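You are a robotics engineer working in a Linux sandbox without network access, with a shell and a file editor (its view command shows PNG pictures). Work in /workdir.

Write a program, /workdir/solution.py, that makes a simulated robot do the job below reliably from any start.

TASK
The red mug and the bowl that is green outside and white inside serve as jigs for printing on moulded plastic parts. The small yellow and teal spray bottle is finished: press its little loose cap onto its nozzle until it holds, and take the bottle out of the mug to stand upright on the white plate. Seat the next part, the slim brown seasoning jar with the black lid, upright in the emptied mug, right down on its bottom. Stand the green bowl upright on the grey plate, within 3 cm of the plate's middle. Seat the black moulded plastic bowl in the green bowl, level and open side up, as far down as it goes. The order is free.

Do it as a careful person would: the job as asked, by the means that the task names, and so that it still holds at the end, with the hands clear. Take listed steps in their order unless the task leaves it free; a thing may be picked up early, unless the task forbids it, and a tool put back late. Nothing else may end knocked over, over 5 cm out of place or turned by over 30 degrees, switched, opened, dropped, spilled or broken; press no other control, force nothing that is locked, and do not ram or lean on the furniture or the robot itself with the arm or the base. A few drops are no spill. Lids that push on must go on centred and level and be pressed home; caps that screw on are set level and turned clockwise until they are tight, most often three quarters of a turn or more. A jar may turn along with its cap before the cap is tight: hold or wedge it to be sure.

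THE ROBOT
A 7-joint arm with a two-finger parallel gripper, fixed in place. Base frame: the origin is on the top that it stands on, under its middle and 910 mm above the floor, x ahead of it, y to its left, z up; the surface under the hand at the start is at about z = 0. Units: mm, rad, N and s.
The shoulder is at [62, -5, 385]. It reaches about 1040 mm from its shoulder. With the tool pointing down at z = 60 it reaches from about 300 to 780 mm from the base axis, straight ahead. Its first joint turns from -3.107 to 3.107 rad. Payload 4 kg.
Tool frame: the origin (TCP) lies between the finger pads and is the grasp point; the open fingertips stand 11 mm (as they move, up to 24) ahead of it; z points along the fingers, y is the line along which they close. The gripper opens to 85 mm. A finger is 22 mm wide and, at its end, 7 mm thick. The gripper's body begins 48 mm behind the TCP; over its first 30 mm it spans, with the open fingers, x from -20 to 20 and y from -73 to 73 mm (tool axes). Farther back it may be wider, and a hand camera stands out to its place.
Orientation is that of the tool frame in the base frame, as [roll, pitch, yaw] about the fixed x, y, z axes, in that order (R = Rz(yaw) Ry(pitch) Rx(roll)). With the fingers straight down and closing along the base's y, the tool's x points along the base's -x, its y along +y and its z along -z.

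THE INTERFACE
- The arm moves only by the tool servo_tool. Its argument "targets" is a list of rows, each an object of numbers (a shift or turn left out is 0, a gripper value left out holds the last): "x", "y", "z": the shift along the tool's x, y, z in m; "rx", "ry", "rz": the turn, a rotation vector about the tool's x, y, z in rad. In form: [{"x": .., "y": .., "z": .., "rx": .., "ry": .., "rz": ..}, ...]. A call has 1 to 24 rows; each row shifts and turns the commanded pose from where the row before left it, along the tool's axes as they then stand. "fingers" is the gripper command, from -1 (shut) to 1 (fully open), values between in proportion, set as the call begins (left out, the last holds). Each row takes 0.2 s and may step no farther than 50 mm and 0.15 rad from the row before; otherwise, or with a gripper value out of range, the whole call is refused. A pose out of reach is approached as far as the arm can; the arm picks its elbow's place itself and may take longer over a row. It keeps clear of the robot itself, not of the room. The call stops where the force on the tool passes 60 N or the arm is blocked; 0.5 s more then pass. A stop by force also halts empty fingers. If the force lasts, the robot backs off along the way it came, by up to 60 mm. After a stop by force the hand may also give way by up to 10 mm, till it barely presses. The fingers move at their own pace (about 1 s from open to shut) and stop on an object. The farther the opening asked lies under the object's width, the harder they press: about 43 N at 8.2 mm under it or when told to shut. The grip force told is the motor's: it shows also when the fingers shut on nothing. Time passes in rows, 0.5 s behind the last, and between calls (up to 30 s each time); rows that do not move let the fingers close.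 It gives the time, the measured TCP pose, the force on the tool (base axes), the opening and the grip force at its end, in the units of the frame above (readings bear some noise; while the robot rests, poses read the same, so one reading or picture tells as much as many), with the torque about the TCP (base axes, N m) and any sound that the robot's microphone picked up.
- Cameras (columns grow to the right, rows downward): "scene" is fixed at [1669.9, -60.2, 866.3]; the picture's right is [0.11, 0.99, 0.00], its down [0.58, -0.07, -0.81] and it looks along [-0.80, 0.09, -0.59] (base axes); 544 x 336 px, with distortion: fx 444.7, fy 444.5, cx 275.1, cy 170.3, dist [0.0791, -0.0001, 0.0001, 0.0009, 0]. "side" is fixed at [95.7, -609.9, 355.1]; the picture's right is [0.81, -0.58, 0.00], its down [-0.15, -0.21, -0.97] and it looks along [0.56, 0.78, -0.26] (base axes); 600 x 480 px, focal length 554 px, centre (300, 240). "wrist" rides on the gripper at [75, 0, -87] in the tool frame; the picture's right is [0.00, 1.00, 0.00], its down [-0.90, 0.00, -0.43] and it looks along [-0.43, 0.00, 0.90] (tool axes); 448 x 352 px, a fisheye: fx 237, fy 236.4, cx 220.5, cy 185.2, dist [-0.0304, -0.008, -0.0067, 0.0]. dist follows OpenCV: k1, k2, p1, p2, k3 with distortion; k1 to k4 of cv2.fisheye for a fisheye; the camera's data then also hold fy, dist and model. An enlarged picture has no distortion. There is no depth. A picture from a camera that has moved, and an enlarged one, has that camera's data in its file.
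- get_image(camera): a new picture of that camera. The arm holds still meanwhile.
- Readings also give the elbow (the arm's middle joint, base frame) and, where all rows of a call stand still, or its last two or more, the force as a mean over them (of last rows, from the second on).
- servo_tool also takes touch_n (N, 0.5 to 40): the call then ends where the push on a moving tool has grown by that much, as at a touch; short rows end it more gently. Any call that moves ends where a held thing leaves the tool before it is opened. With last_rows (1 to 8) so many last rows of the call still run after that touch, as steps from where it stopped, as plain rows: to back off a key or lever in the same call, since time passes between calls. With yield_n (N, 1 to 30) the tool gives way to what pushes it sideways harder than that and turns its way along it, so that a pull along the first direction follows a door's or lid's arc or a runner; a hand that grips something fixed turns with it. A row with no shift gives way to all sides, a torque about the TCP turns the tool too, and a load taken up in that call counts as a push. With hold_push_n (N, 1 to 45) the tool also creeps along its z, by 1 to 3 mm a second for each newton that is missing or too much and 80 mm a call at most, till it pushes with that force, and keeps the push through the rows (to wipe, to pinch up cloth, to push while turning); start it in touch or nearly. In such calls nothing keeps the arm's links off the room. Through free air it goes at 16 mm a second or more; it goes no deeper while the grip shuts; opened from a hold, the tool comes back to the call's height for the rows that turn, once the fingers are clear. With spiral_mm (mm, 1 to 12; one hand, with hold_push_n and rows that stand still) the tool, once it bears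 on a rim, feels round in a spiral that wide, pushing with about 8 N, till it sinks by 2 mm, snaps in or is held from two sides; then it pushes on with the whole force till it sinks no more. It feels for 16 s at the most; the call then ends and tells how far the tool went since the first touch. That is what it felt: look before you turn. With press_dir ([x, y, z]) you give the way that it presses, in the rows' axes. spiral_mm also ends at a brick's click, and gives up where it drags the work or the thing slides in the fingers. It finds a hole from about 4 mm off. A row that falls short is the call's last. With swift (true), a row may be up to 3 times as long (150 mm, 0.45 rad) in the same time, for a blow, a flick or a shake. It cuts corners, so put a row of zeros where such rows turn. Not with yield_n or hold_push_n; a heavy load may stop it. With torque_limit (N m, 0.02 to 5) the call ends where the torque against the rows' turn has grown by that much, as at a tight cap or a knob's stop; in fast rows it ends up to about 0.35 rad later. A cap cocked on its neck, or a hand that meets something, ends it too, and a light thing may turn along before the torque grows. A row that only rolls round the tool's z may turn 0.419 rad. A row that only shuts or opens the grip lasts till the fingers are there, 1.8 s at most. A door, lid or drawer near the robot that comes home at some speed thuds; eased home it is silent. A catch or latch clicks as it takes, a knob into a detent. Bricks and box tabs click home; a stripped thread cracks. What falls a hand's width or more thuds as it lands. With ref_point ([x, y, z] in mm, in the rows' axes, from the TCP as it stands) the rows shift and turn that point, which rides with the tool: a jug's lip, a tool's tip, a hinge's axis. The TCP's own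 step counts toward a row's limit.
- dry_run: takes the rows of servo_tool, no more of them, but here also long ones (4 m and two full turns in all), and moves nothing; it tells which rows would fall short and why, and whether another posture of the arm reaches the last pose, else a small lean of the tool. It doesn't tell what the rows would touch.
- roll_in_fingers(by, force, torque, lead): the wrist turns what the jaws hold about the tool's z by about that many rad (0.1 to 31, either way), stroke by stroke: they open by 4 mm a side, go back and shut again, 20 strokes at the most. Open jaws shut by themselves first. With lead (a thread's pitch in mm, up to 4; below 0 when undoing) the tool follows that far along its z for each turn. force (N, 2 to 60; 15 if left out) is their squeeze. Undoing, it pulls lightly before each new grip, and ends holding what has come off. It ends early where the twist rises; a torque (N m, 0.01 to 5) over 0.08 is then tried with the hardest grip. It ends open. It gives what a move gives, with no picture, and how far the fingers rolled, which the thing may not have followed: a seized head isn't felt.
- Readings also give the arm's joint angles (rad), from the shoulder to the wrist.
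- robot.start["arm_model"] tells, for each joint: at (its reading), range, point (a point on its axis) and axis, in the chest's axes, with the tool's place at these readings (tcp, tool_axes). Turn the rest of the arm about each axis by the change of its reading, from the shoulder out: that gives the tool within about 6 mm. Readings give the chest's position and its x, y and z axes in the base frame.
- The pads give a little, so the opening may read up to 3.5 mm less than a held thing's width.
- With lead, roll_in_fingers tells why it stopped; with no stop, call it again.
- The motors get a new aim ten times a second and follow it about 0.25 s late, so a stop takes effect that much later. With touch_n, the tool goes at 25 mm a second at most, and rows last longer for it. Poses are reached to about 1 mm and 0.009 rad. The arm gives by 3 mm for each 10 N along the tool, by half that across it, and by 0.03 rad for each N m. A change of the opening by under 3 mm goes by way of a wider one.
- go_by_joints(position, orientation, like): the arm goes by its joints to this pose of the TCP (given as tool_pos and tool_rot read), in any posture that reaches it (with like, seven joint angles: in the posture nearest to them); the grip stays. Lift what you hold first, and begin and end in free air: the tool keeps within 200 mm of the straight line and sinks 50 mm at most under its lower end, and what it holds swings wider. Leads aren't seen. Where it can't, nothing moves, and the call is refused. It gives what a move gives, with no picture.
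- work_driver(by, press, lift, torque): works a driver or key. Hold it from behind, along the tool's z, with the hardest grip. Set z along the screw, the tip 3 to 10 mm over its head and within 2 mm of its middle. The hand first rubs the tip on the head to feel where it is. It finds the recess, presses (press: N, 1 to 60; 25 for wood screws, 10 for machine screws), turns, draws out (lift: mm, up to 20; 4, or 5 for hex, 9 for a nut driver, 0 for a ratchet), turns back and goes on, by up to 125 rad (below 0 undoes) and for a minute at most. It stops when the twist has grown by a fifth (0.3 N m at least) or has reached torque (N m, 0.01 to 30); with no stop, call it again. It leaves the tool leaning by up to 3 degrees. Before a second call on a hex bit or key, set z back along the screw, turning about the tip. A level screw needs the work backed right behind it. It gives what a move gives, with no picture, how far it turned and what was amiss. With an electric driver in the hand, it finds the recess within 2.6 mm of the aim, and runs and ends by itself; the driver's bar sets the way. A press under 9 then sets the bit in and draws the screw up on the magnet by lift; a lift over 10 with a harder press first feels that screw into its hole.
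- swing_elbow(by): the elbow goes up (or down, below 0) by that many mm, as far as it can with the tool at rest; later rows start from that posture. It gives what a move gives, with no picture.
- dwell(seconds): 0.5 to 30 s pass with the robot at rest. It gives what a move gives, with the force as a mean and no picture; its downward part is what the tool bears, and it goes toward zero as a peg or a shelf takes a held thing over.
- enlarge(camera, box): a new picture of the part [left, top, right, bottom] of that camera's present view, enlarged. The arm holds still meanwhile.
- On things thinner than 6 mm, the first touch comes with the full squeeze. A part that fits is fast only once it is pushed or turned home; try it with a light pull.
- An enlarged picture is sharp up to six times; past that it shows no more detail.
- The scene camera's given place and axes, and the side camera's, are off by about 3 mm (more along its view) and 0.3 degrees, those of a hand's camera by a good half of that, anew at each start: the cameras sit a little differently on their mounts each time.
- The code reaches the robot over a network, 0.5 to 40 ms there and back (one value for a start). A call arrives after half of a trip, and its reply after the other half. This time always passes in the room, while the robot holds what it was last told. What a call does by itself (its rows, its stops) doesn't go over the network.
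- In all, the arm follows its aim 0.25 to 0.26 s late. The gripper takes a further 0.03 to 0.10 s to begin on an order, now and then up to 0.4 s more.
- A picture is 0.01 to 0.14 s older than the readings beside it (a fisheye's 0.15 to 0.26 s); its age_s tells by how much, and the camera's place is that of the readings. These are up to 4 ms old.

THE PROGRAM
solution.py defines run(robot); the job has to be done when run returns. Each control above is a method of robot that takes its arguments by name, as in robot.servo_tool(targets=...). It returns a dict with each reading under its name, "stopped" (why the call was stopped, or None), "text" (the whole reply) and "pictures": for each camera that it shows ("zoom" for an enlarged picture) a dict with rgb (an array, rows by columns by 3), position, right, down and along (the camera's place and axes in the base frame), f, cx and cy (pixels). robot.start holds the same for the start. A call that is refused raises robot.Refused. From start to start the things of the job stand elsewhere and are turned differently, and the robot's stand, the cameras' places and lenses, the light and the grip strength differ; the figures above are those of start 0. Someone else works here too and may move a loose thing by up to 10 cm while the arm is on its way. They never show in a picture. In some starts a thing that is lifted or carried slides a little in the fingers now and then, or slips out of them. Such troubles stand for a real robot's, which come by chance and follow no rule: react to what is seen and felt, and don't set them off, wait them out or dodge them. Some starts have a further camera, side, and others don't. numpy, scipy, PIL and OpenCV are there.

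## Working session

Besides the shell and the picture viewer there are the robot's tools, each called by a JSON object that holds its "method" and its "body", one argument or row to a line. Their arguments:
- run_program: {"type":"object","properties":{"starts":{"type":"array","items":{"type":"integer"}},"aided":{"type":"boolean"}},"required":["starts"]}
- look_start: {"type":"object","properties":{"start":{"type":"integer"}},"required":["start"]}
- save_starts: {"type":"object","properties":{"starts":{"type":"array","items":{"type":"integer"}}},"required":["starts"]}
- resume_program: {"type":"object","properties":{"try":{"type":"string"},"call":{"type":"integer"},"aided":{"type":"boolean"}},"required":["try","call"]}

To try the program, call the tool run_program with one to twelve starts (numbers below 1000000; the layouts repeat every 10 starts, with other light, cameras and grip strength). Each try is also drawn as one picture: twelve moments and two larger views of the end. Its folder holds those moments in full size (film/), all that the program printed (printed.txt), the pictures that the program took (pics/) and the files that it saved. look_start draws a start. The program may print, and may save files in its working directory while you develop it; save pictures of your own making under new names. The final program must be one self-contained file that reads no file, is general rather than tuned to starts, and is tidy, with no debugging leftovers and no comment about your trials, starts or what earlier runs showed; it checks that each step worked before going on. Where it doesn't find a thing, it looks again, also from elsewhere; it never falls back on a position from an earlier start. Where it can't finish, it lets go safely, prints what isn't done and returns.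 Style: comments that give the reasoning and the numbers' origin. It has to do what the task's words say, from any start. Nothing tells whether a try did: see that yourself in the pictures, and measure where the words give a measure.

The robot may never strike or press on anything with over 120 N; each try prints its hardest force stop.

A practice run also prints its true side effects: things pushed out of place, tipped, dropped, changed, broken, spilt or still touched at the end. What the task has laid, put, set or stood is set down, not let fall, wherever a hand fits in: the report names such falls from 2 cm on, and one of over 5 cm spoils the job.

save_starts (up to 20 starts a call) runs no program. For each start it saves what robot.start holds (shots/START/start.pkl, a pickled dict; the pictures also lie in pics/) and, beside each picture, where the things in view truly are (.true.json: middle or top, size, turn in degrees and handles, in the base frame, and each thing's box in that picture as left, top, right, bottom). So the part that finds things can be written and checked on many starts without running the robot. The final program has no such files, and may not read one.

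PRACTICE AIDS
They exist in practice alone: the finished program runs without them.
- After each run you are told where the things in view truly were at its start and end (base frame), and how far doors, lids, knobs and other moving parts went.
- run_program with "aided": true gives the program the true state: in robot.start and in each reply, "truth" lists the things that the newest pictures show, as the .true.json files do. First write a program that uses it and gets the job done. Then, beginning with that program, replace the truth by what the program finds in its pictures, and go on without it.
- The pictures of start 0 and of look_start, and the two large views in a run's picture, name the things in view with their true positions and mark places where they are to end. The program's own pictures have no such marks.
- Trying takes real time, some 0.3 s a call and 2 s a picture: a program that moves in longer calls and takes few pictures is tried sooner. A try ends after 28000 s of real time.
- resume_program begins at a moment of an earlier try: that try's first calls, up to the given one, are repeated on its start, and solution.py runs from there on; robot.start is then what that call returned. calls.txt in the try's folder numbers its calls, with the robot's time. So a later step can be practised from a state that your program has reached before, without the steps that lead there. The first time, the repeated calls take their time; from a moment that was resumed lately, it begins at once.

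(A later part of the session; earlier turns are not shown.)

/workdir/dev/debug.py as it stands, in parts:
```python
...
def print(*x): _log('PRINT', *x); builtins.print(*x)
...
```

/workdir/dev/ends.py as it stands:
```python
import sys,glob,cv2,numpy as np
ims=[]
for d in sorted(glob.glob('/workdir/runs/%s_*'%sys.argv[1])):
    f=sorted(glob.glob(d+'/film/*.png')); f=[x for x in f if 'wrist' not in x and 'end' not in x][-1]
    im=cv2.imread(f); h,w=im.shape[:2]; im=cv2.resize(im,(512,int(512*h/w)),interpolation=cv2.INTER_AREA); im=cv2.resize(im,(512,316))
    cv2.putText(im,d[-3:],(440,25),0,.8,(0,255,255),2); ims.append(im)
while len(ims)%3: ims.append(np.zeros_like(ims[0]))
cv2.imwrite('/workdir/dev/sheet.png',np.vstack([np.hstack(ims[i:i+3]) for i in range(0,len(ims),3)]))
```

View /workdir/dev/sheet.png

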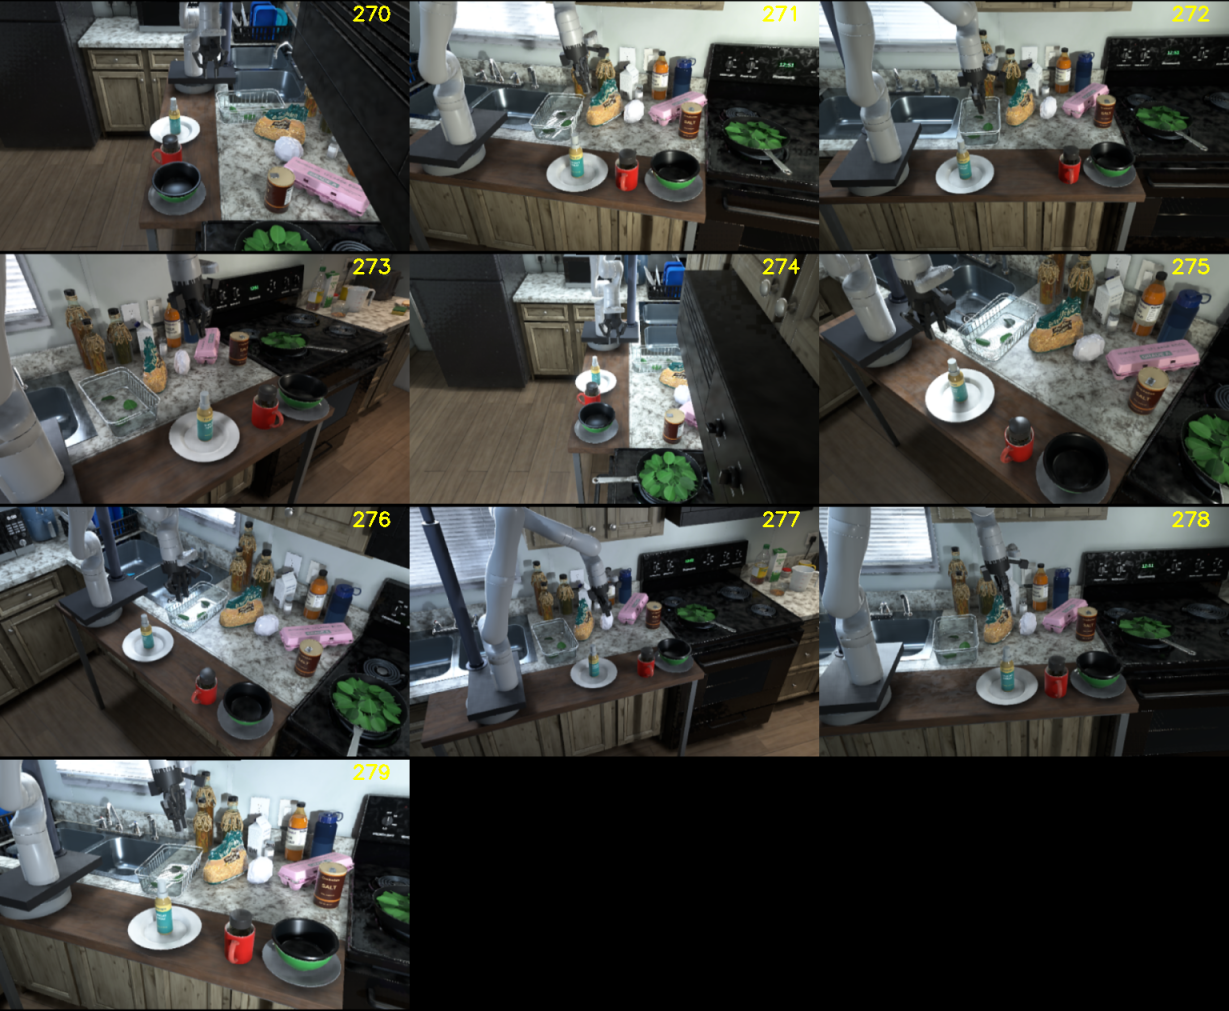

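View /workdir/dev/slips.png

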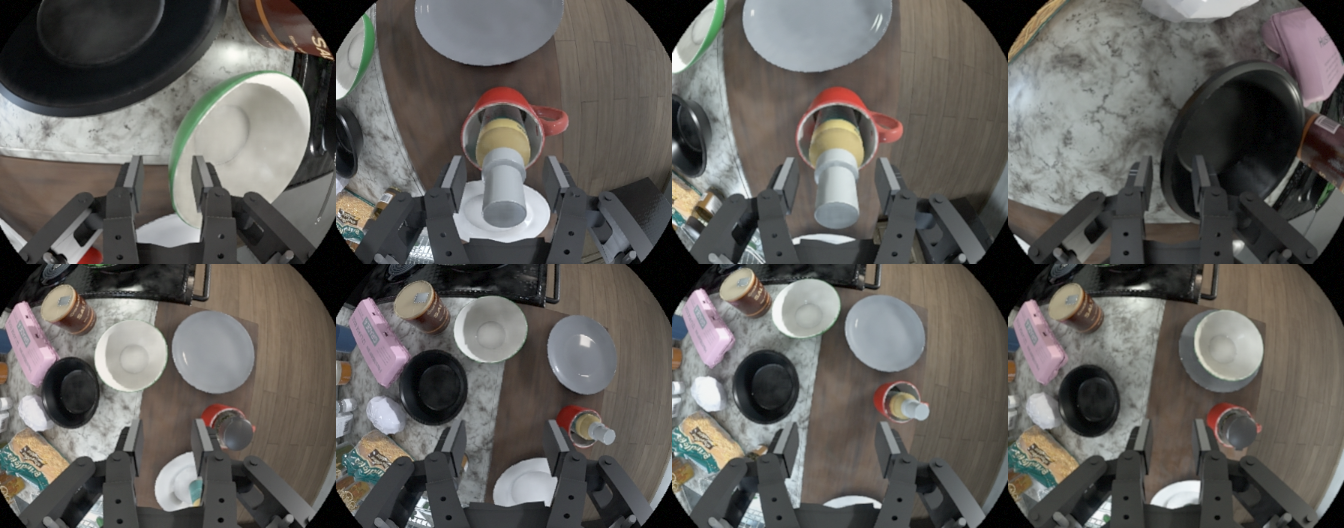

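{"method": "run_program", "body": {
  "starts": [71830,405511,93172,618243,250904,877315,33686,549127,762058,184469]
}}

```text
start 71830: the program ran to its end; ended at 249 s after 198 calls; force stops 0; side effects: none; picture: runs/055_start71830/film.png
truly, at the start (base frame, mm): throat spray bottle middle [680.0, -70.0, 83.0], turned 0.0 degrees; small serving plate middle [464.0, -74.0, 13.0], turned 4.0 degrees; seasoning jar middle [582.0, 88.0, 63.0], turned 87.0 degrees; mug middle [680.0, -88.0, 48.0], turned -90.0 degrees; cereal bowl middle [850.0, 150.0, 34.0], turned 0.0 degrees; side plate middle [840.0, -40.0, 10.0], turned 0.0 degrees; black plastic bowl middle [712.0, 257.0, 30.0], turned 0.0 degrees
truly, at the end (base frame, mm): throat spray bottle middle [461.0, -74.0, 82.0], turned 0.0 degrees; small serving plate middle [464.0, -74.0, 13.0], turned 4.0 degrees; seasoning jar middle [683.0, -72.0, 70.0], turned 67.0 degrees; mug middle [680.0, -88.0, 48.0], turned -90.0 degrees; cereal bowl middle [842.0, -41.0, 40.0], turned -51.0 degrees; side plate middle [840.0, -40.0, 10.0], turned 0.0 degrees; black plastic bowl middle [842.0, -41.0, 64.0], turned -60.0 degrees; lid middle [461.0, -74.0, 166.0], turned -120.0 degrees; seasoning jar flip lid middle [683.0, -72.0, 137.0], turned to 0.0 degrees (shut 0.0, open 150.0); spinach leaf middle [340.0, 263.0, 8.0], turned 90.0 degrees; clear salad tub middle [310.0, 267.0, 43.0], turned 95.0 degrees; bag of shredded cheese middle [494.0, 388.0, 54.0]; spinach leaf middle [278.0, 196.0, 9.0], turned 21.0 degrees; crumpled clear bag middle [628.0, 387.0, 41.0]
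truly, parts that move: seasoning jar flip lid turns from 0 (shut) to 150 (open) degrees: -0 at the start, -0 to 0.1 on the way, 0 at the end; salt canister spout turns from 0 (shut) to 60 (open) degrees: -0 at the start, -0 to -0 on the way, -0 at the end; egg carton lid turns from 0 (shut) to 165 (open) degrees: 6.9 at the start, 6.9 to 6.9 on the way, 6.9 at the end

start 405511: the program ran to its end; ended at 274 s after 223 calls; force stops 0; side effects: none; picture: runs/055_start405511/film.png
truly, at the start (base frame, mm): throat spray bottle middle [680.0, -20.0, 83.0], turned 0.0 degrees; small serving plate middle [499.0, -11.0, 13.0], turned -99.0 degrees; seasoning jar middle [528.0, 200.0, 63.0], turned -132.0 degrees; mug middle [680.0, -38.0, 48.0], turned -90.0 degrees; cereal bowl middle [850.0, 200.0, 34.0], turned 0.0 degrees; side plate middle [840.0, 10.0, 10.0], turned 0.0 degrees; black plastic bowl middle [712.0, 307.0, 30.0], turned 0.0 degrees
truly, at the end (base frame, mm): throat spray bottle middle [499.0, -11.0, 82.0], turned 0.0 degrees; small serving plate middle [499.0, -11.0, 13.0], turned -99.0 degrees; seasoning jar middle [682.0, -22.0, 70.0], turned 117.0 degrees; mug middle [680.0, -38.0, 48.0], turned -90.0 degrees; cereal bowl middle [839.0, 11.0, 40.0], turned -50.0 degrees; side plate middle [840.0, 10.0, 10.0], turned 0.0 degrees; black plastic bowl middle [838.0, 11.0, 64.0], turned -54.0 degrees; lid middle [499.0, -11.0, 166.0], turned -80.0 degrees; seasoning jar flip lid middle [683.0, -21.0, 137.0], turned to -0.0 degrees (shut 0.0, open 150.0); spinach leaf middle [278.0, 246.0, 9.0], turned 21.0 degrees; spinach leaf middle [340.0, 313.0, 8.0], turned 90.0 degrees; clear salad tub middle [310.0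, 317.0, 43.0], turned 95.0 degrees
truly, parts that move: seasoning jar flip lid turns from 0 (shut) to 150 (open) degrees: -0 at the start, -0 to -0 on the way, -0 at the end; salt canister spout turns from 0 (shut) to 60 (open) degrees: -0 at the start, -0 to -0 on the way, -0 at the end; egg carton lid turns from 0 (shut) to 165 (open) degrees: 6.9 at the start, 6.9 to 6.9 on the way, 6.9 at the end

start 93172: the program ran to its end; ended at 284 s after 209 calls; force stops 0; side effects: none; picture: runs/055_start93172/film.png
truly, at the start (base frame, mm): throat spray bottle middle [730.0, -20.0, 83.0], turned 0.0 degrees; small serving plate middle [335.0, -17.0, 13.0], turned -172.0 degrees; seasoning jar middle [604.0, 231.0, 63.0], turned -104.0 degrees; mug middle [730.0, -38.0, 48.0], turned -90.0 degrees; cereal bowl middle [900.0, 200.0, 34.0], turned 0.0 degrees; side plate middle [890.0, 10.0, 10.0], turned 0.0 degrees; black plastic bowl middle [762.0, 307.0, 30.0], turned 0.0 degrees; clear salad tub middle [360.0, 317.0, 43.0], turned 95.0 degrees; spinach leaf middle [390.0, 313.0, 8.0], turned 90.0 degrees; spinach leaf middle [338.0, 398.0, 9.0], turned 160.0 degrees; spinach leaf middle [328.0, 246.0, 9.0], turned 21.0 degrees; seasoning jar flip lid middle [604.0, 231.0, 130.0], turned to -0.0 degrees (shut 0.0, open 150.0); short pepper oil bottle middle [369.0, 606.0, 126.0], turned 50.0 degrees; bag of shredded cheese middle [544.0, 438.0, 54.0]; tall pepper oil bottle middle [354.0, 686.0, 173.0], turned 50.0 degrees
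truly, at the end (base frame, mm): throat spray bottle middle [336.0, -17.0, 82.0], turned 0.0 degrees; small serving plate middle [335.0, -17.0, 13.0], turned -171.0 degrees; seasoning jar middle [733.0, -22.0, 70.0], turned -127.0 degrees; mug middle [730.0, -38.0, 48.0], turned -90.0 degrees; cereal bowl middle [887.0, 11.0, 40.0], turned -40.0 degrees; side plate middle [890.0, 10.0, 10.0], turned 0.0 degrees; black plastic bowl middle [887.0, 11.0, 64.0], turned -56.0 degrees; lid middle [336.0, -17.0, 166.0], turned -79.0 degrees; seasoning jar flip lid middle [733.0, -22.0, 137.0], turned to 0.0 degrees (shut 0.0, open 150.0); spinach leaf middle [328.0, 246.0, 9.0], turned 21.0 degrees
truly, parts that move: seasoning jar flip lid turns from 0 (shut) to 150 (open) degrees: -0 at the start, -0 to -0 on the way, 0 at the end; salt canister spout turns from 0 (shut) to 60 (open) degrees: -0 at the start, -0 to -0 on the way, -0 at the end; egg carton lid turns from 0 (shut) to 165 (open) degrees: 6.9 at the start, 6.9 to 6.9 on the way, 6.9 at the end

start 618243: the program ran to its end; ended at 263 s after 218 calls; force stops 0; side effects: none; picture: runs/055_start618243/film.png
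truly, at the start (base frame, mm): throat spray bottle middle [680.0, -70.0, 83.0], turned 0.0 degrees; small serving plate middle [475.0, -20.0, 13.0], turned -91.0 degrees; seasoning jar middle [542.0, 189.0, 63.0], turned -143.0 degrees; mug middle [680.0, -88.0, 48.0], turned -90.0 degrees; cereal bowl middle [850.0, 150.0, 34.0], turned 0.0 degrees; side plate middle [849.0, -79.0, 10.0], turned 90.0 degrees; black plastic bowl middle [712.0, 257.0, 30.0], turned 0.0 degrees; clear salad tub middle [310.0, 267.0, 43.0], turned 95.0 degrees; spinach leaf middle [288.0, 348.0, 9.0], turned 160.0 degrees; spinach leaf middle [278.0, 196.0, 9.0], turned 21.0 degrees; spinach leaf middle [340.0, 263.0, 8.0], turned 90.0 degrees; seasoning jar flip lid middle [542.0, 189.0, 130.0], turned to -0.0 degrees (shut 0.0, open 150.0); short pepper oil bottle middle [319.0, 556.0, 126.0], turned 50.0 degrees; bag of shredded cheese middle [494.0, 388.0, 54.0]; tall pepper oil bottle middle [304.0, 636.0, 173.0], turned 50.0 degrees; wide herb oil bottle middle [439.0, 609.0, 129.0], turned 50.0 degrees
truly, at the end (base frame, mm): throat spray bottle middle [474.0, -19.0, 82.0], turned 10.0 degrees; small serving plate middle [475.0, -20.0, 13.0], turned -91.0 degrees; seasoning jar middle [680.0, -71.0, 70.0], turned 96.0 degrees; mug middle [680.0, -88.0, 48.0], turned -90.0 degrees; cereal bowl middle [846.0, -79.0, 40.0], turned -60.0 degrees; side plate middle [849.0, -79.0, 10.0], turned 90.0 degrees; black plastic bowl middle [846.0, -79.0, 64.0], turned -65.0 degrees; lid middle [474.0, -19.0, 166.0], turned -79.0 degrees; seasoning jar flip lid middle [681.0, -71.0, 137.0], turned to -0.0 degrees (shut 0.0, open 150.0); spinach leaf middle [340.0, 263.0, 8.0],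 turned 90.0 degrees; clear salad tub middle [310.0, 267.0, 43.0], turned 95.0 degrees; bag of shredded cheese middle [494.0, 388.0, 54.0]; spinach leaf middle [278.0, 196.0, 9.0], turned 21.0 degrees; crumpled clear bag middle [628.0, 387.0, 41.0]
truly, parts that move: seasoning jar flip lid turns from 0 (shut) to 150 (open) degrees: -0 at the start, -0 to 0.1 on the way, -0 at the end; salt canister spout turns from 0 (shut) to 60 (open) degrees: -0 at the start, -0 to -0 on the way, -0 at the end; egg carton lid turns from 0 (shut) to 165 (open) degrees: 6.9 at the start, 6.9 to 6.9 on the way, 6.9 at the end

start 250904: the program ran to its end; ended at 374 s after 285 calls; force stops 0; side effects: none; picture: runs/055_start250904/film.png
truly, at the start (base frame, mm): throat spray bottle middle [630.0, -20.0, 83.0], turned 0.0 degrees; small serving plate middle [452.0, -18.0, 13.0], turned -180.0 degrees; seasoning jar middle [500.0, 175.0, 63.0], turned -167.0 degrees; mug middle [630.0, -38.0, 48.0], turned -90.0 degrees; cereal bowl middle [800.0, 200.0, 34.0], turned 0.0 degrees; side plate middle [790.0, 10.0, 10.0], turned 0.0 degrees; black plastic bowl middle [662.0, 307.0, 30.0], turned 0.0 degrees; seasoning jar flip lid middle [500.0, 175.0, 130.0], turned to -0.0 degrees (shut 0.0, open 150.0); bag of shredded cheese middle [444.0, 438.0, 54.0]; clear salad tub middle [260.0, 317.0, 43.0], turned 95.0 degrees; spinach leaf middle [290.0, 313.0, 8.0], turned 90.0 degrees; crumpled clear bag middle [578.0, 437.0, 41.0]; spinach leaf middle [238.0, 398.0, 9.0], turned 160.0 degrees; short pepper oil bottle middle [269.0, 606.0, 126.0], turned 50.0 degrees; spinach leaf middle [228.0, 246.0, 9.0], turned 21.0 degrees; wide herb oil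 bottle middle [389.0, 659.0, 129.0], turned 50.0 degrees
truly, at the end (base frame, mm): throat spray bottle middle [453.0, -17.0, 82.0], turned 5.0 degrees; small serving plate middle [452.0, -18.0, 13.0], turned -180.0 degrees; seasoning jar middle [630.0, -22.0, 70.0], turned 84.0 degrees; mug middle [630.0, -38.0, 48.0], turned -90.0 degrees; cereal bowl middle [789.0, 13.0, 40.0], turned -25.0 degrees; side plate middle [790.0, 10.0, 10.0], turned 0.0 degrees; black plastic bowl middle [788.0, 13.0, 64.0], turned -58.0 degrees; lid middle [453.0, -17.0, 166.0], turned -74.0 degrees; seasoning jar flip lid middle [631.0, -22.0, 137.0], turned to 0.0 degrees (shut 0.0, open 150.0); salt canister spout middle [830.0, 329.0, 137.0], turned to -0.0 degrees (shut 0.0, open 60.0)
truly, parts that move: seasoning jar flip lid turns from 0 (shut) to 150 (open) degrees: -0 at the start, -0 to -0 on the way, 0 at the end; salt canister spout turns from 0 (shut) to 60 (open) degrees: -0 at the start, -0 to -0 on the way, -0 at the end; egg carton lid turns from 0 (shut) to 165 (open) degrees: -0 at the start, -0 to -0 on the way, -0 at the end
Trouble: the thing left the fingers
Trouble: the thing left the fingers
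Trouble: the thing left the fingers

start 877315: the program ran to its end; ended at 278 s after 214 calls; force stops 0; side effects: none; picture: runs/055_start877315/film.png
truly, at the start (base frame, mm): throat spray bottle middle [680.0, -20.0, 83.0], turned 0.0 degrees; small serving plate middle [409.0, 10.0, 13.0], turned 73.0 degrees; seasoning jar middle [503.0, 263.0, 63.0], turned -59.0 degrees; mug middle [680.0, -38.0, 48.0], turned -90.0 degrees; cereal bowl middle [850.0, 200.0, 34.0], turned 0.0 degrees; side plate middle [840.0, 10.0, 10.0], turned 0.0 degrees; black plastic bowl middle [712.0, 307.0, 30.0], turned 0.0 degrees; seasoning jar flip lid middle [503.0, 263.0, 130.0], turned to -0.0 degrees (shut 0.0, open 150.0); bag of shredded cheese middle [494.0, 438.0, 54.0]; clear salad tub middle [310.0, 317.0, 43.0], turned 95.0 degrees; spinach leaf middle [340.0, 313.0, 8.0], turned 90.0 degrees; spinach leaf middle [278.0, 246.0, 9.0], turned 21.0 degrees; crumpled clear bag middle [628.0, 437.0, 41.0]; spinach leaf middle [288.0, 398.0, 9.0], turned 160.0 degrees; short pepper oil bottle middle [319.0, 606.0, 126.0], turned 50.0 degrees; wide herb oil bottle middle [439.0, 659.0, 129.0], turned 50.0 degrees
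truly, at the end (base frame, mm): throat spray bottle middle [410.0, 11.0, 82.0], turned 0.0 degrees; small serving plate middle [409.0, 10.0, 13.0], turned 73.0 degrees; seasoning jar middle [680.0, -20.0, 70.0], turned -88.0 degrees; mug middle [680.0, -38.0, 48.0], turned -90.0 degrees; cereal bowl middle [842.0, 11.0, 40.0], turned -51.0 degrees; side plate middle [840.0, 10.0, 10.0], turned 0.0 degrees; black plastic bowl middle [842.0, 11.0, 64.0], turned -56.0 degrees; lid middle [410.0, 11.0, 166.0], turned -79.0 degrees; seasoning jar flip lid middle [679.0, -20.0, 137.0], turned to 0.0 degrees (shut 0.0, open 150.0); spinach leaf middle [278.0, 246.0, 9.0], turned 21.0 degrees
truly, parts that move: seasoning jar flip lid turns from 0 (shut) to 150 (open) degrees: -0 at the start, -0 to -0 on the way, 0 at the end; salt canister spout turns from 0 (shut) to 60 (open) degrees: -0 at the start, -0 to -0 on the way, -0 at the end; egg carton lid turns from 0 (shut) to 165 (open) degrees: 6.9 at the start, 6.9 to 6.9 on the way, 6.9 at the end

start 33686: the program ran to its end; ended at 284 s after 211 calls; force stops 0; side effects: none; picture: runs/055_start33686/film.png
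truly, at the start (base frame, mm): throat spray bottle middle [730.0, -20.0, 83.0], turned 0.0 degrees; small serving plate middle [361.0, 8.0, 13.0], turned -170.0 degrees; seasoning jar middle [542.0, 266.0, 63.0], turned -110.0 degrees; mug middle [730.0, -38.0, 48.0], turned -90.0 degrees; cereal bowl middle [900.0, 200.0, 34.0], turned 0.0 degrees; side plate middle [890.0, 10.0, 10.0], turned 0.0 degrees; black plastic bowl middle [716.0, 263.0, 30.0], turned 89.0 degrees; seasoning jar flip lid middle [542.0, 266.0, 130.0], turned to -0.0 degrees (shut 0.0, open 150.0); lid middle [720.0, 100.0, 16.0], turned 0.0 degrees; spinach leaf middle [328.0, 246.0, 9.0], turned 21.0 degrees; clear salad tub middle [360.0, 317.0, 43.0], turned 95.0 degrees; spinach leaf middle [390.0, 313.0, 8.0], turned 90.0 degrees
truly, at the end (base frame, mm): throat spray bottle middle [361.0, 5.0, 82.0], turned 8.0 degrees; small serving plate middle [361.0, 8.0, 13.0], turned -170.0 degrees; seasoning jar middle [731.0, -17.0, 70.0], turned -137.0 degrees; mug middle [730.0, -38.0, 48.0], turned -90.0 degrees; cereal bowl middle [890.0, 13.0, 40.0], turned -51.0 degrees; side plate middle [890.0, 10.0, 10.0], turned 0.0 degrees; black plastic bowl middle [889.0, 13.0, 64.0], turned 34.0 degrees; lid middle [361.0, 5.0, 166.0], turned -72.0 degrees; seasoning jar flip lid middle [731.0, -17.0, 137.0], turned to 0.0 degrees (shut 0.0, open 150.0); spinach leaf middle [328.0, 246.0, 9.0], turned 21.0 degrees
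truly, parts that move: seasoning jar flip lid turns from 0 (shut) to 150 (open) degrees: -0 at the start, -0 to -0 on the way, 0 at the end; salt canister spout turns from 0 (shut) to 60 (open) degrees: -0 at the start, -0 to -0 on the way, -0 at the end

start 549127: the program ran to its end; ended at 278 s after 219 calls; force stops 0; side effects: none; picture: runs/055_start549127/film.png
truly, at the start (base frame, mm): throat spray bottle middle [680.0, -20.0, 83.0], turned 0.0 degrees; small serving plate middle [442.0, 39.0, 13.0], turned 92.0 degrees; seasoning jar middle [536.0, 235.0, 63.0], turned -150.0 degrees; mug middle [680.0, -38.0, 48.0], turned -90.0 degrees; cereal bowl middle [850.0, 200.0, 34.0], turned 0.0 degrees; side plate middle [840.0, 10.0, 10.0], turned 0.0 degrees; black plastic bowl middle [712.0, 307.0, 30.0], turned 0.0 degrees
truly, at the end (base frame, mm): throat spray bottle middle [440.0, 38.0, 82.0], turned 10.0 degrees; small serving plate middle [442.0, 39.0, 13.0], turned 92.0 degrees; seasoning jar middle [683.0, -22.0, 70.0], turned -85.0 degrees; mug middle [680.0, -38.0, 48.0], turned -90.0 degrees; cereal bowl middle [839.0, 12.0, 40.0], turned -51.0 degrees; side plate middle [840.0, 10.0, 10.0], turned 0.0 degrees; black plastic bowl middle [839.0, 12.0, 64.0], turned -54.0 degrees; lid middle [440.0, 38.0, 166.0], turned -69.0 degrees; seasoning jar flip lid middle [683.0, -22.0, 137.0], turned to -0.0 degrees (shut 0.0, open 150.0); spinach leaf middle [278.0, 246.0, 9.0], turned 21.0 degrees; spinach leaf middle [340.0, 313.0, 8.0], turned 90.0 degrees; clear salad tub middle [310.0, 317.0, 43.0], turned 95.0 degrees
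truly, parts that move: seasoning jar flip lid turns from 0 (shut) to 150 (open) degrees: -0 at the start, -0 to -0 on the way, -0 at the end; salt canister spout turns from 0 (shut) to 60 (open) degrees: -0 at the start, -0 to -0 on the way, -0 at the end; egg carton lid turns from 0 (shut) to 165 (open) degrees: 6.9 at the start, 6.9 to 6.9 on the way, 6.9 at the end

start 762058: the program ran to its end; ended at 255 s after 205 calls; force stops 0; side effects: none; picture: runs/055_start762058/film.png
truly, at the start (base frame, mm): throat spray bottle middle [680.0, -20.0, 83.0], turned 0.0 degrees; small serving plate middle [510.0, 10.0, 13.0], turned 0.0 degrees; seasoning jar middle [531.0, 176.0, 63.0], turned 128.0 degrees; mug middle [680.0, -38.0, 48.0], turned -90.0 degrees; cereal bowl middle [850.0, 200.0, 34.0], turned 0.0 degrees; side plate middle [840.0, 10.0, 10.0], turned 0.0 degrees; black plastic bowl middle [712.0, 307.0, 30.0], turned 0.0 degrees; seasoning jar flip lid middle [531.0, 176.0, 130.0], turned to -0.0 degrees (shut 0.0, open 150.0); lid middle [670.0, 100.0, 16.0], turned 0.0 degrees
truly, at the end (base frame, mm): throat spray bottle middle [510.0, 11.0, 82.0], turned 0.0 degrees; small serving plate middle [510.0, 10.0, 13.0], turned 0.0 degrees; seasoning jar middle [679.0, -22.0, 70.0], turned 104.0 degrees; mug middle [680.0, -38.0, 48.0], turned -90.0 degrees; cereal bowl middle [839.0, 15.0, 40.0], turned -52.0 degrees; side plate middle [840.0, 10.0, 10.0], turned 0.0 degrees; black plastic bowl middle [839.0, 15.0, 64.0], turned -54.0 degrees; lid middle [510.0, 11.0, 166.0], turned -79.0 degrees; seasoning jar flip lid middle [680.0, -22.0, 137.0], turned to -0.0 degrees (shut 0.0, open 150.0); spinach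 leaf middle [278.0, 246.0, 9.0], turned 21.0 degrees; spinach leaf middle [340.0, 313.0, 8.0], turned 90.0 degrees; clear salad tub middle [310.0, 317.0, 43.0], turned 95.0 degrees
truly, parts that move: seasoning jar flip lid turns from 0 (shut) to 150 (open) degrees: -0 at the start, -0 to 0.1 on the way, -0 at the end; salt canister spout turns from 0 (shut) to 60 (open) degrees: -0 at the start, -0 to -0 on the way, -0 at the end; egg carton lid turns from 0 (shut) to 165 (open) degrees: 6.9 at the start, 6.9 to 6.9 on the way, 6.9 at the end

start 184469: the program ran to its end; ended at 252 s after 201 calls; force stops 0; side effects: none; picture: runs/055_start184469/film.png
truly, at the start (base frame, mm): throat spray bottle middle [730.0, -20.0, 83.0], turned 0.0 degrees; small serving plate middle [494.0, 1.0, 13.0], turned -177.0 degrees; seasoning jar middle [544.0, 177.0, 63.0], turned 126.0 degrees; mug middle [730.0, -38.0, 48.0], turned -90.0 degrees; cereal bowl middle [900.0, 200.0, 34.0], turned 0.0 degrees; side plate middle [890.0, 10.0, 10.0], turned 0.0 degrees; black plastic bowl middle [719.0, 253.0, 30.0], turned 4.0 degrees; seasoning jar flip lid middle [544.0, 177.0, 130.0], turned to -0.0 degrees (shut 0.0, open 150.0); lid middle [720.0, 100.0, 16.0], turned 0.0 degrees
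truly, at the end (base frame, mm): throat spray bottle middle [492.0, 0.0, 82.0], turned 0.0 degrees; small serving plate middle [494.0, 1.0, 13.0], turned -177.0 degrees; seasoning jar middle [731.0, -21.0, 70.0], turned 106.0 degrees; mug middle [730.0, -38.0, 48.0], turned -90.0 degrees; cereal bowl middle [889.0, 13.0, 40.0], turned -63.0 degrees; side plate middle [890.0, 10.0, 10.0], turned 0.0 degrees; black plastic bowl middle [889.0, 13.0, 64.0], turned -53.0 degrees; lid middle [492.0, 0.0, 166.0], turned -79.0 degrees; seasoning jar flip lid middle [731.0, -20.0, 137.0], turned to 0.0 degrees (shut 0.0, open 150.0); spinach leaf middle [328.0, 246.0, 9.0], turned 21.0 degrees; clear salad tub middle [360.0, 317.0, 43.0], turned 95.0 degrees; spinach leaf middle [390.0, 313.0, 8.0], turned 90.0 degrees
truly, parts that move: seasoning jar flip lid turns from 0 (shut) to 150 (open) degrees: -0 at the start, -0 to 0.1 on the way, 0 at the end; salt canister spout turns from 0 (shut) to 60 (open) degrees: -0 at the start, -0 to -0 on the way, -0 at the end
```

```bash
cd /workdir && md5sum solution.py dev/sol_053.py && python3 -c "import ast;ast.parse(open('solution.py').read());print('ok')" && wc -l solution.py && python3 dev/ends.py 055; ls; grep -n "open(\|pickle\|truth\|imwrite\|\.save(" solution.py
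```

```text
d8557cfc6c1a79175dfdeb8bf4ed7642  solution.py
d8557cfc6c1a79175dfdeb8bf4ed7642  dev/sol_053.py
ok
1336 solution.py
__pycache__
dev
pics
runs
shots
solution.py
start0
```

View /workdir/dev/sheet.png

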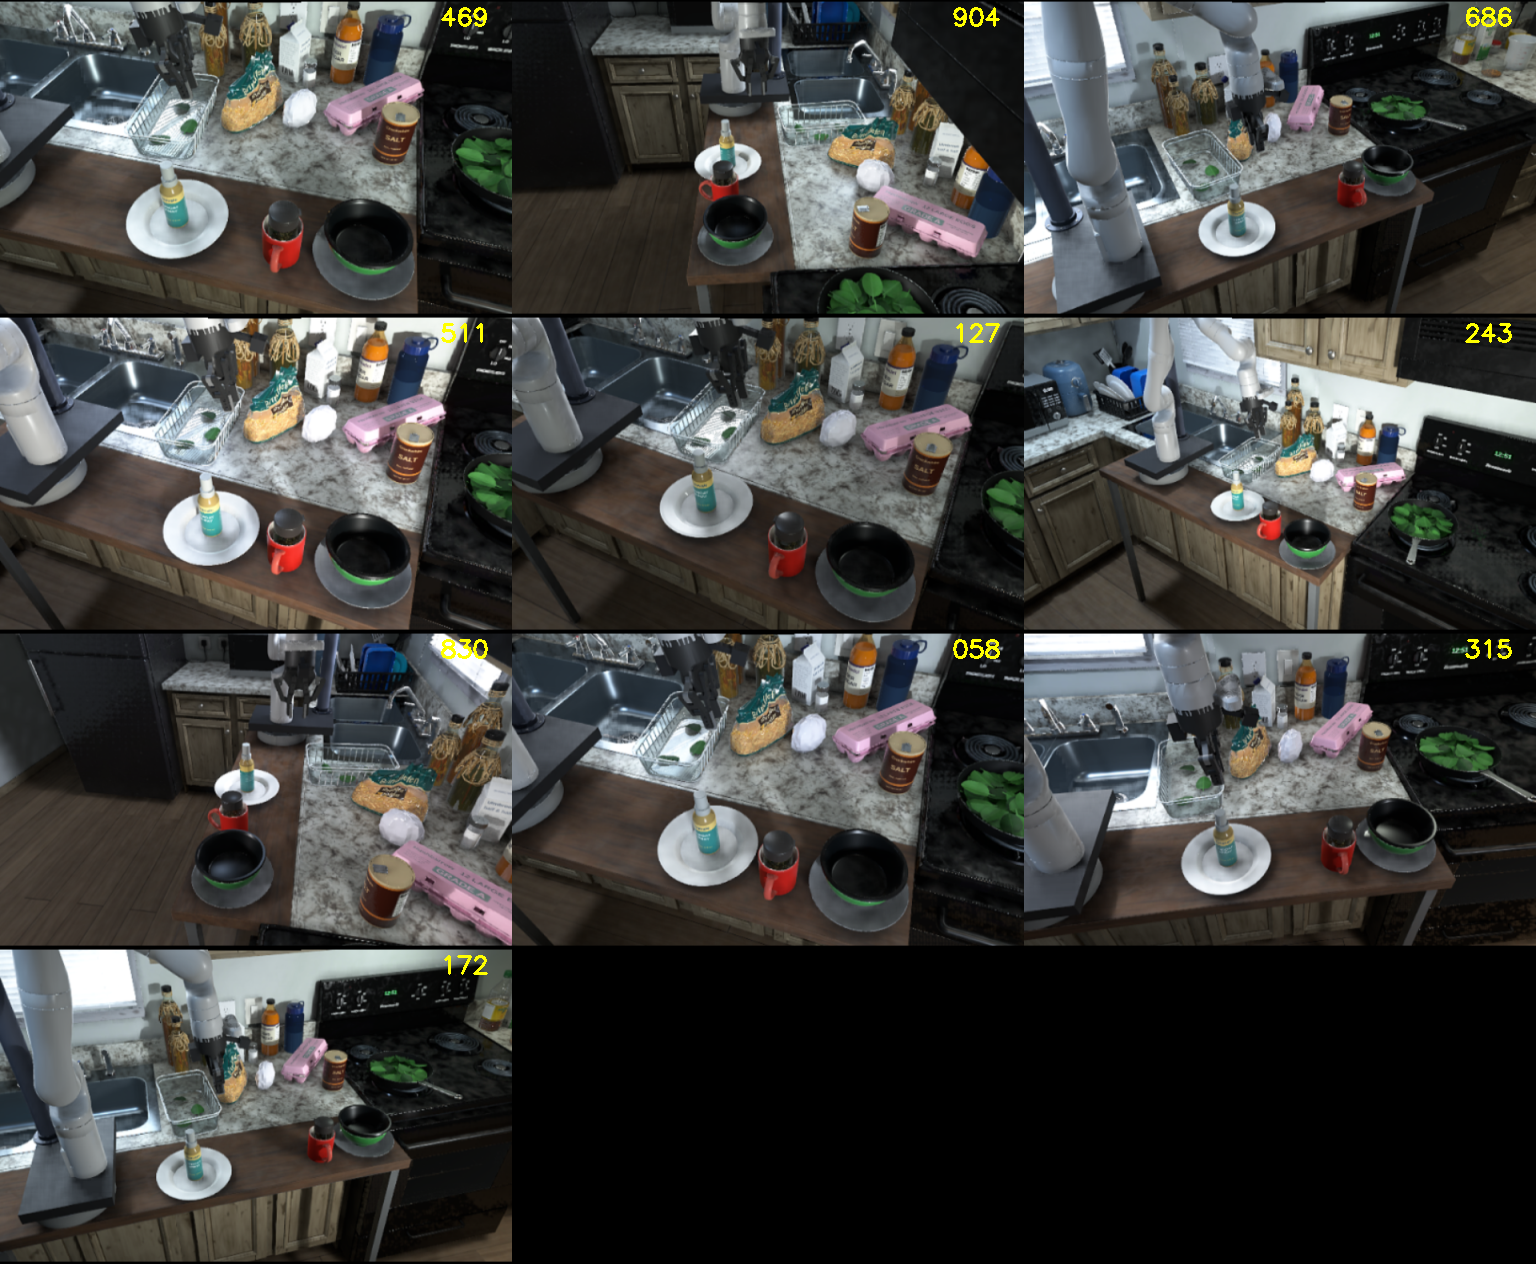

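```bash
cd /workdir && ls runs | tail -35; for d in runs/*250904*; do echo $d; ls $d; cat $d/printed.txt; done; grep -il "not done\|isn't done" runs/05[345]*/printed.txt
```

```text
052_start192
052_start194
052_start195
052_start196
052_start197
053_start260
053_start261
053_start262
053_start263
053_start264
053_start265
053_start266
053_start267
053_start268
053_start269
054_start270
054_start271
054_start272
054_start273
054_start274
054_start275
054_start276
054_start277
054_start278
054_start279
055_start184469
055_start250904
055_start33686
055_start405511
055_start549127
055_start618243
055_start71830
055_start762058
055_start877315
055_start93172
runs/055_start250904
calls.txt
film
film.png
pics
printed.txt
solution.py
Trouble: the thing left the fingers
Trouble: the thing left the fingers
Trouble: the thing left the fingers
```

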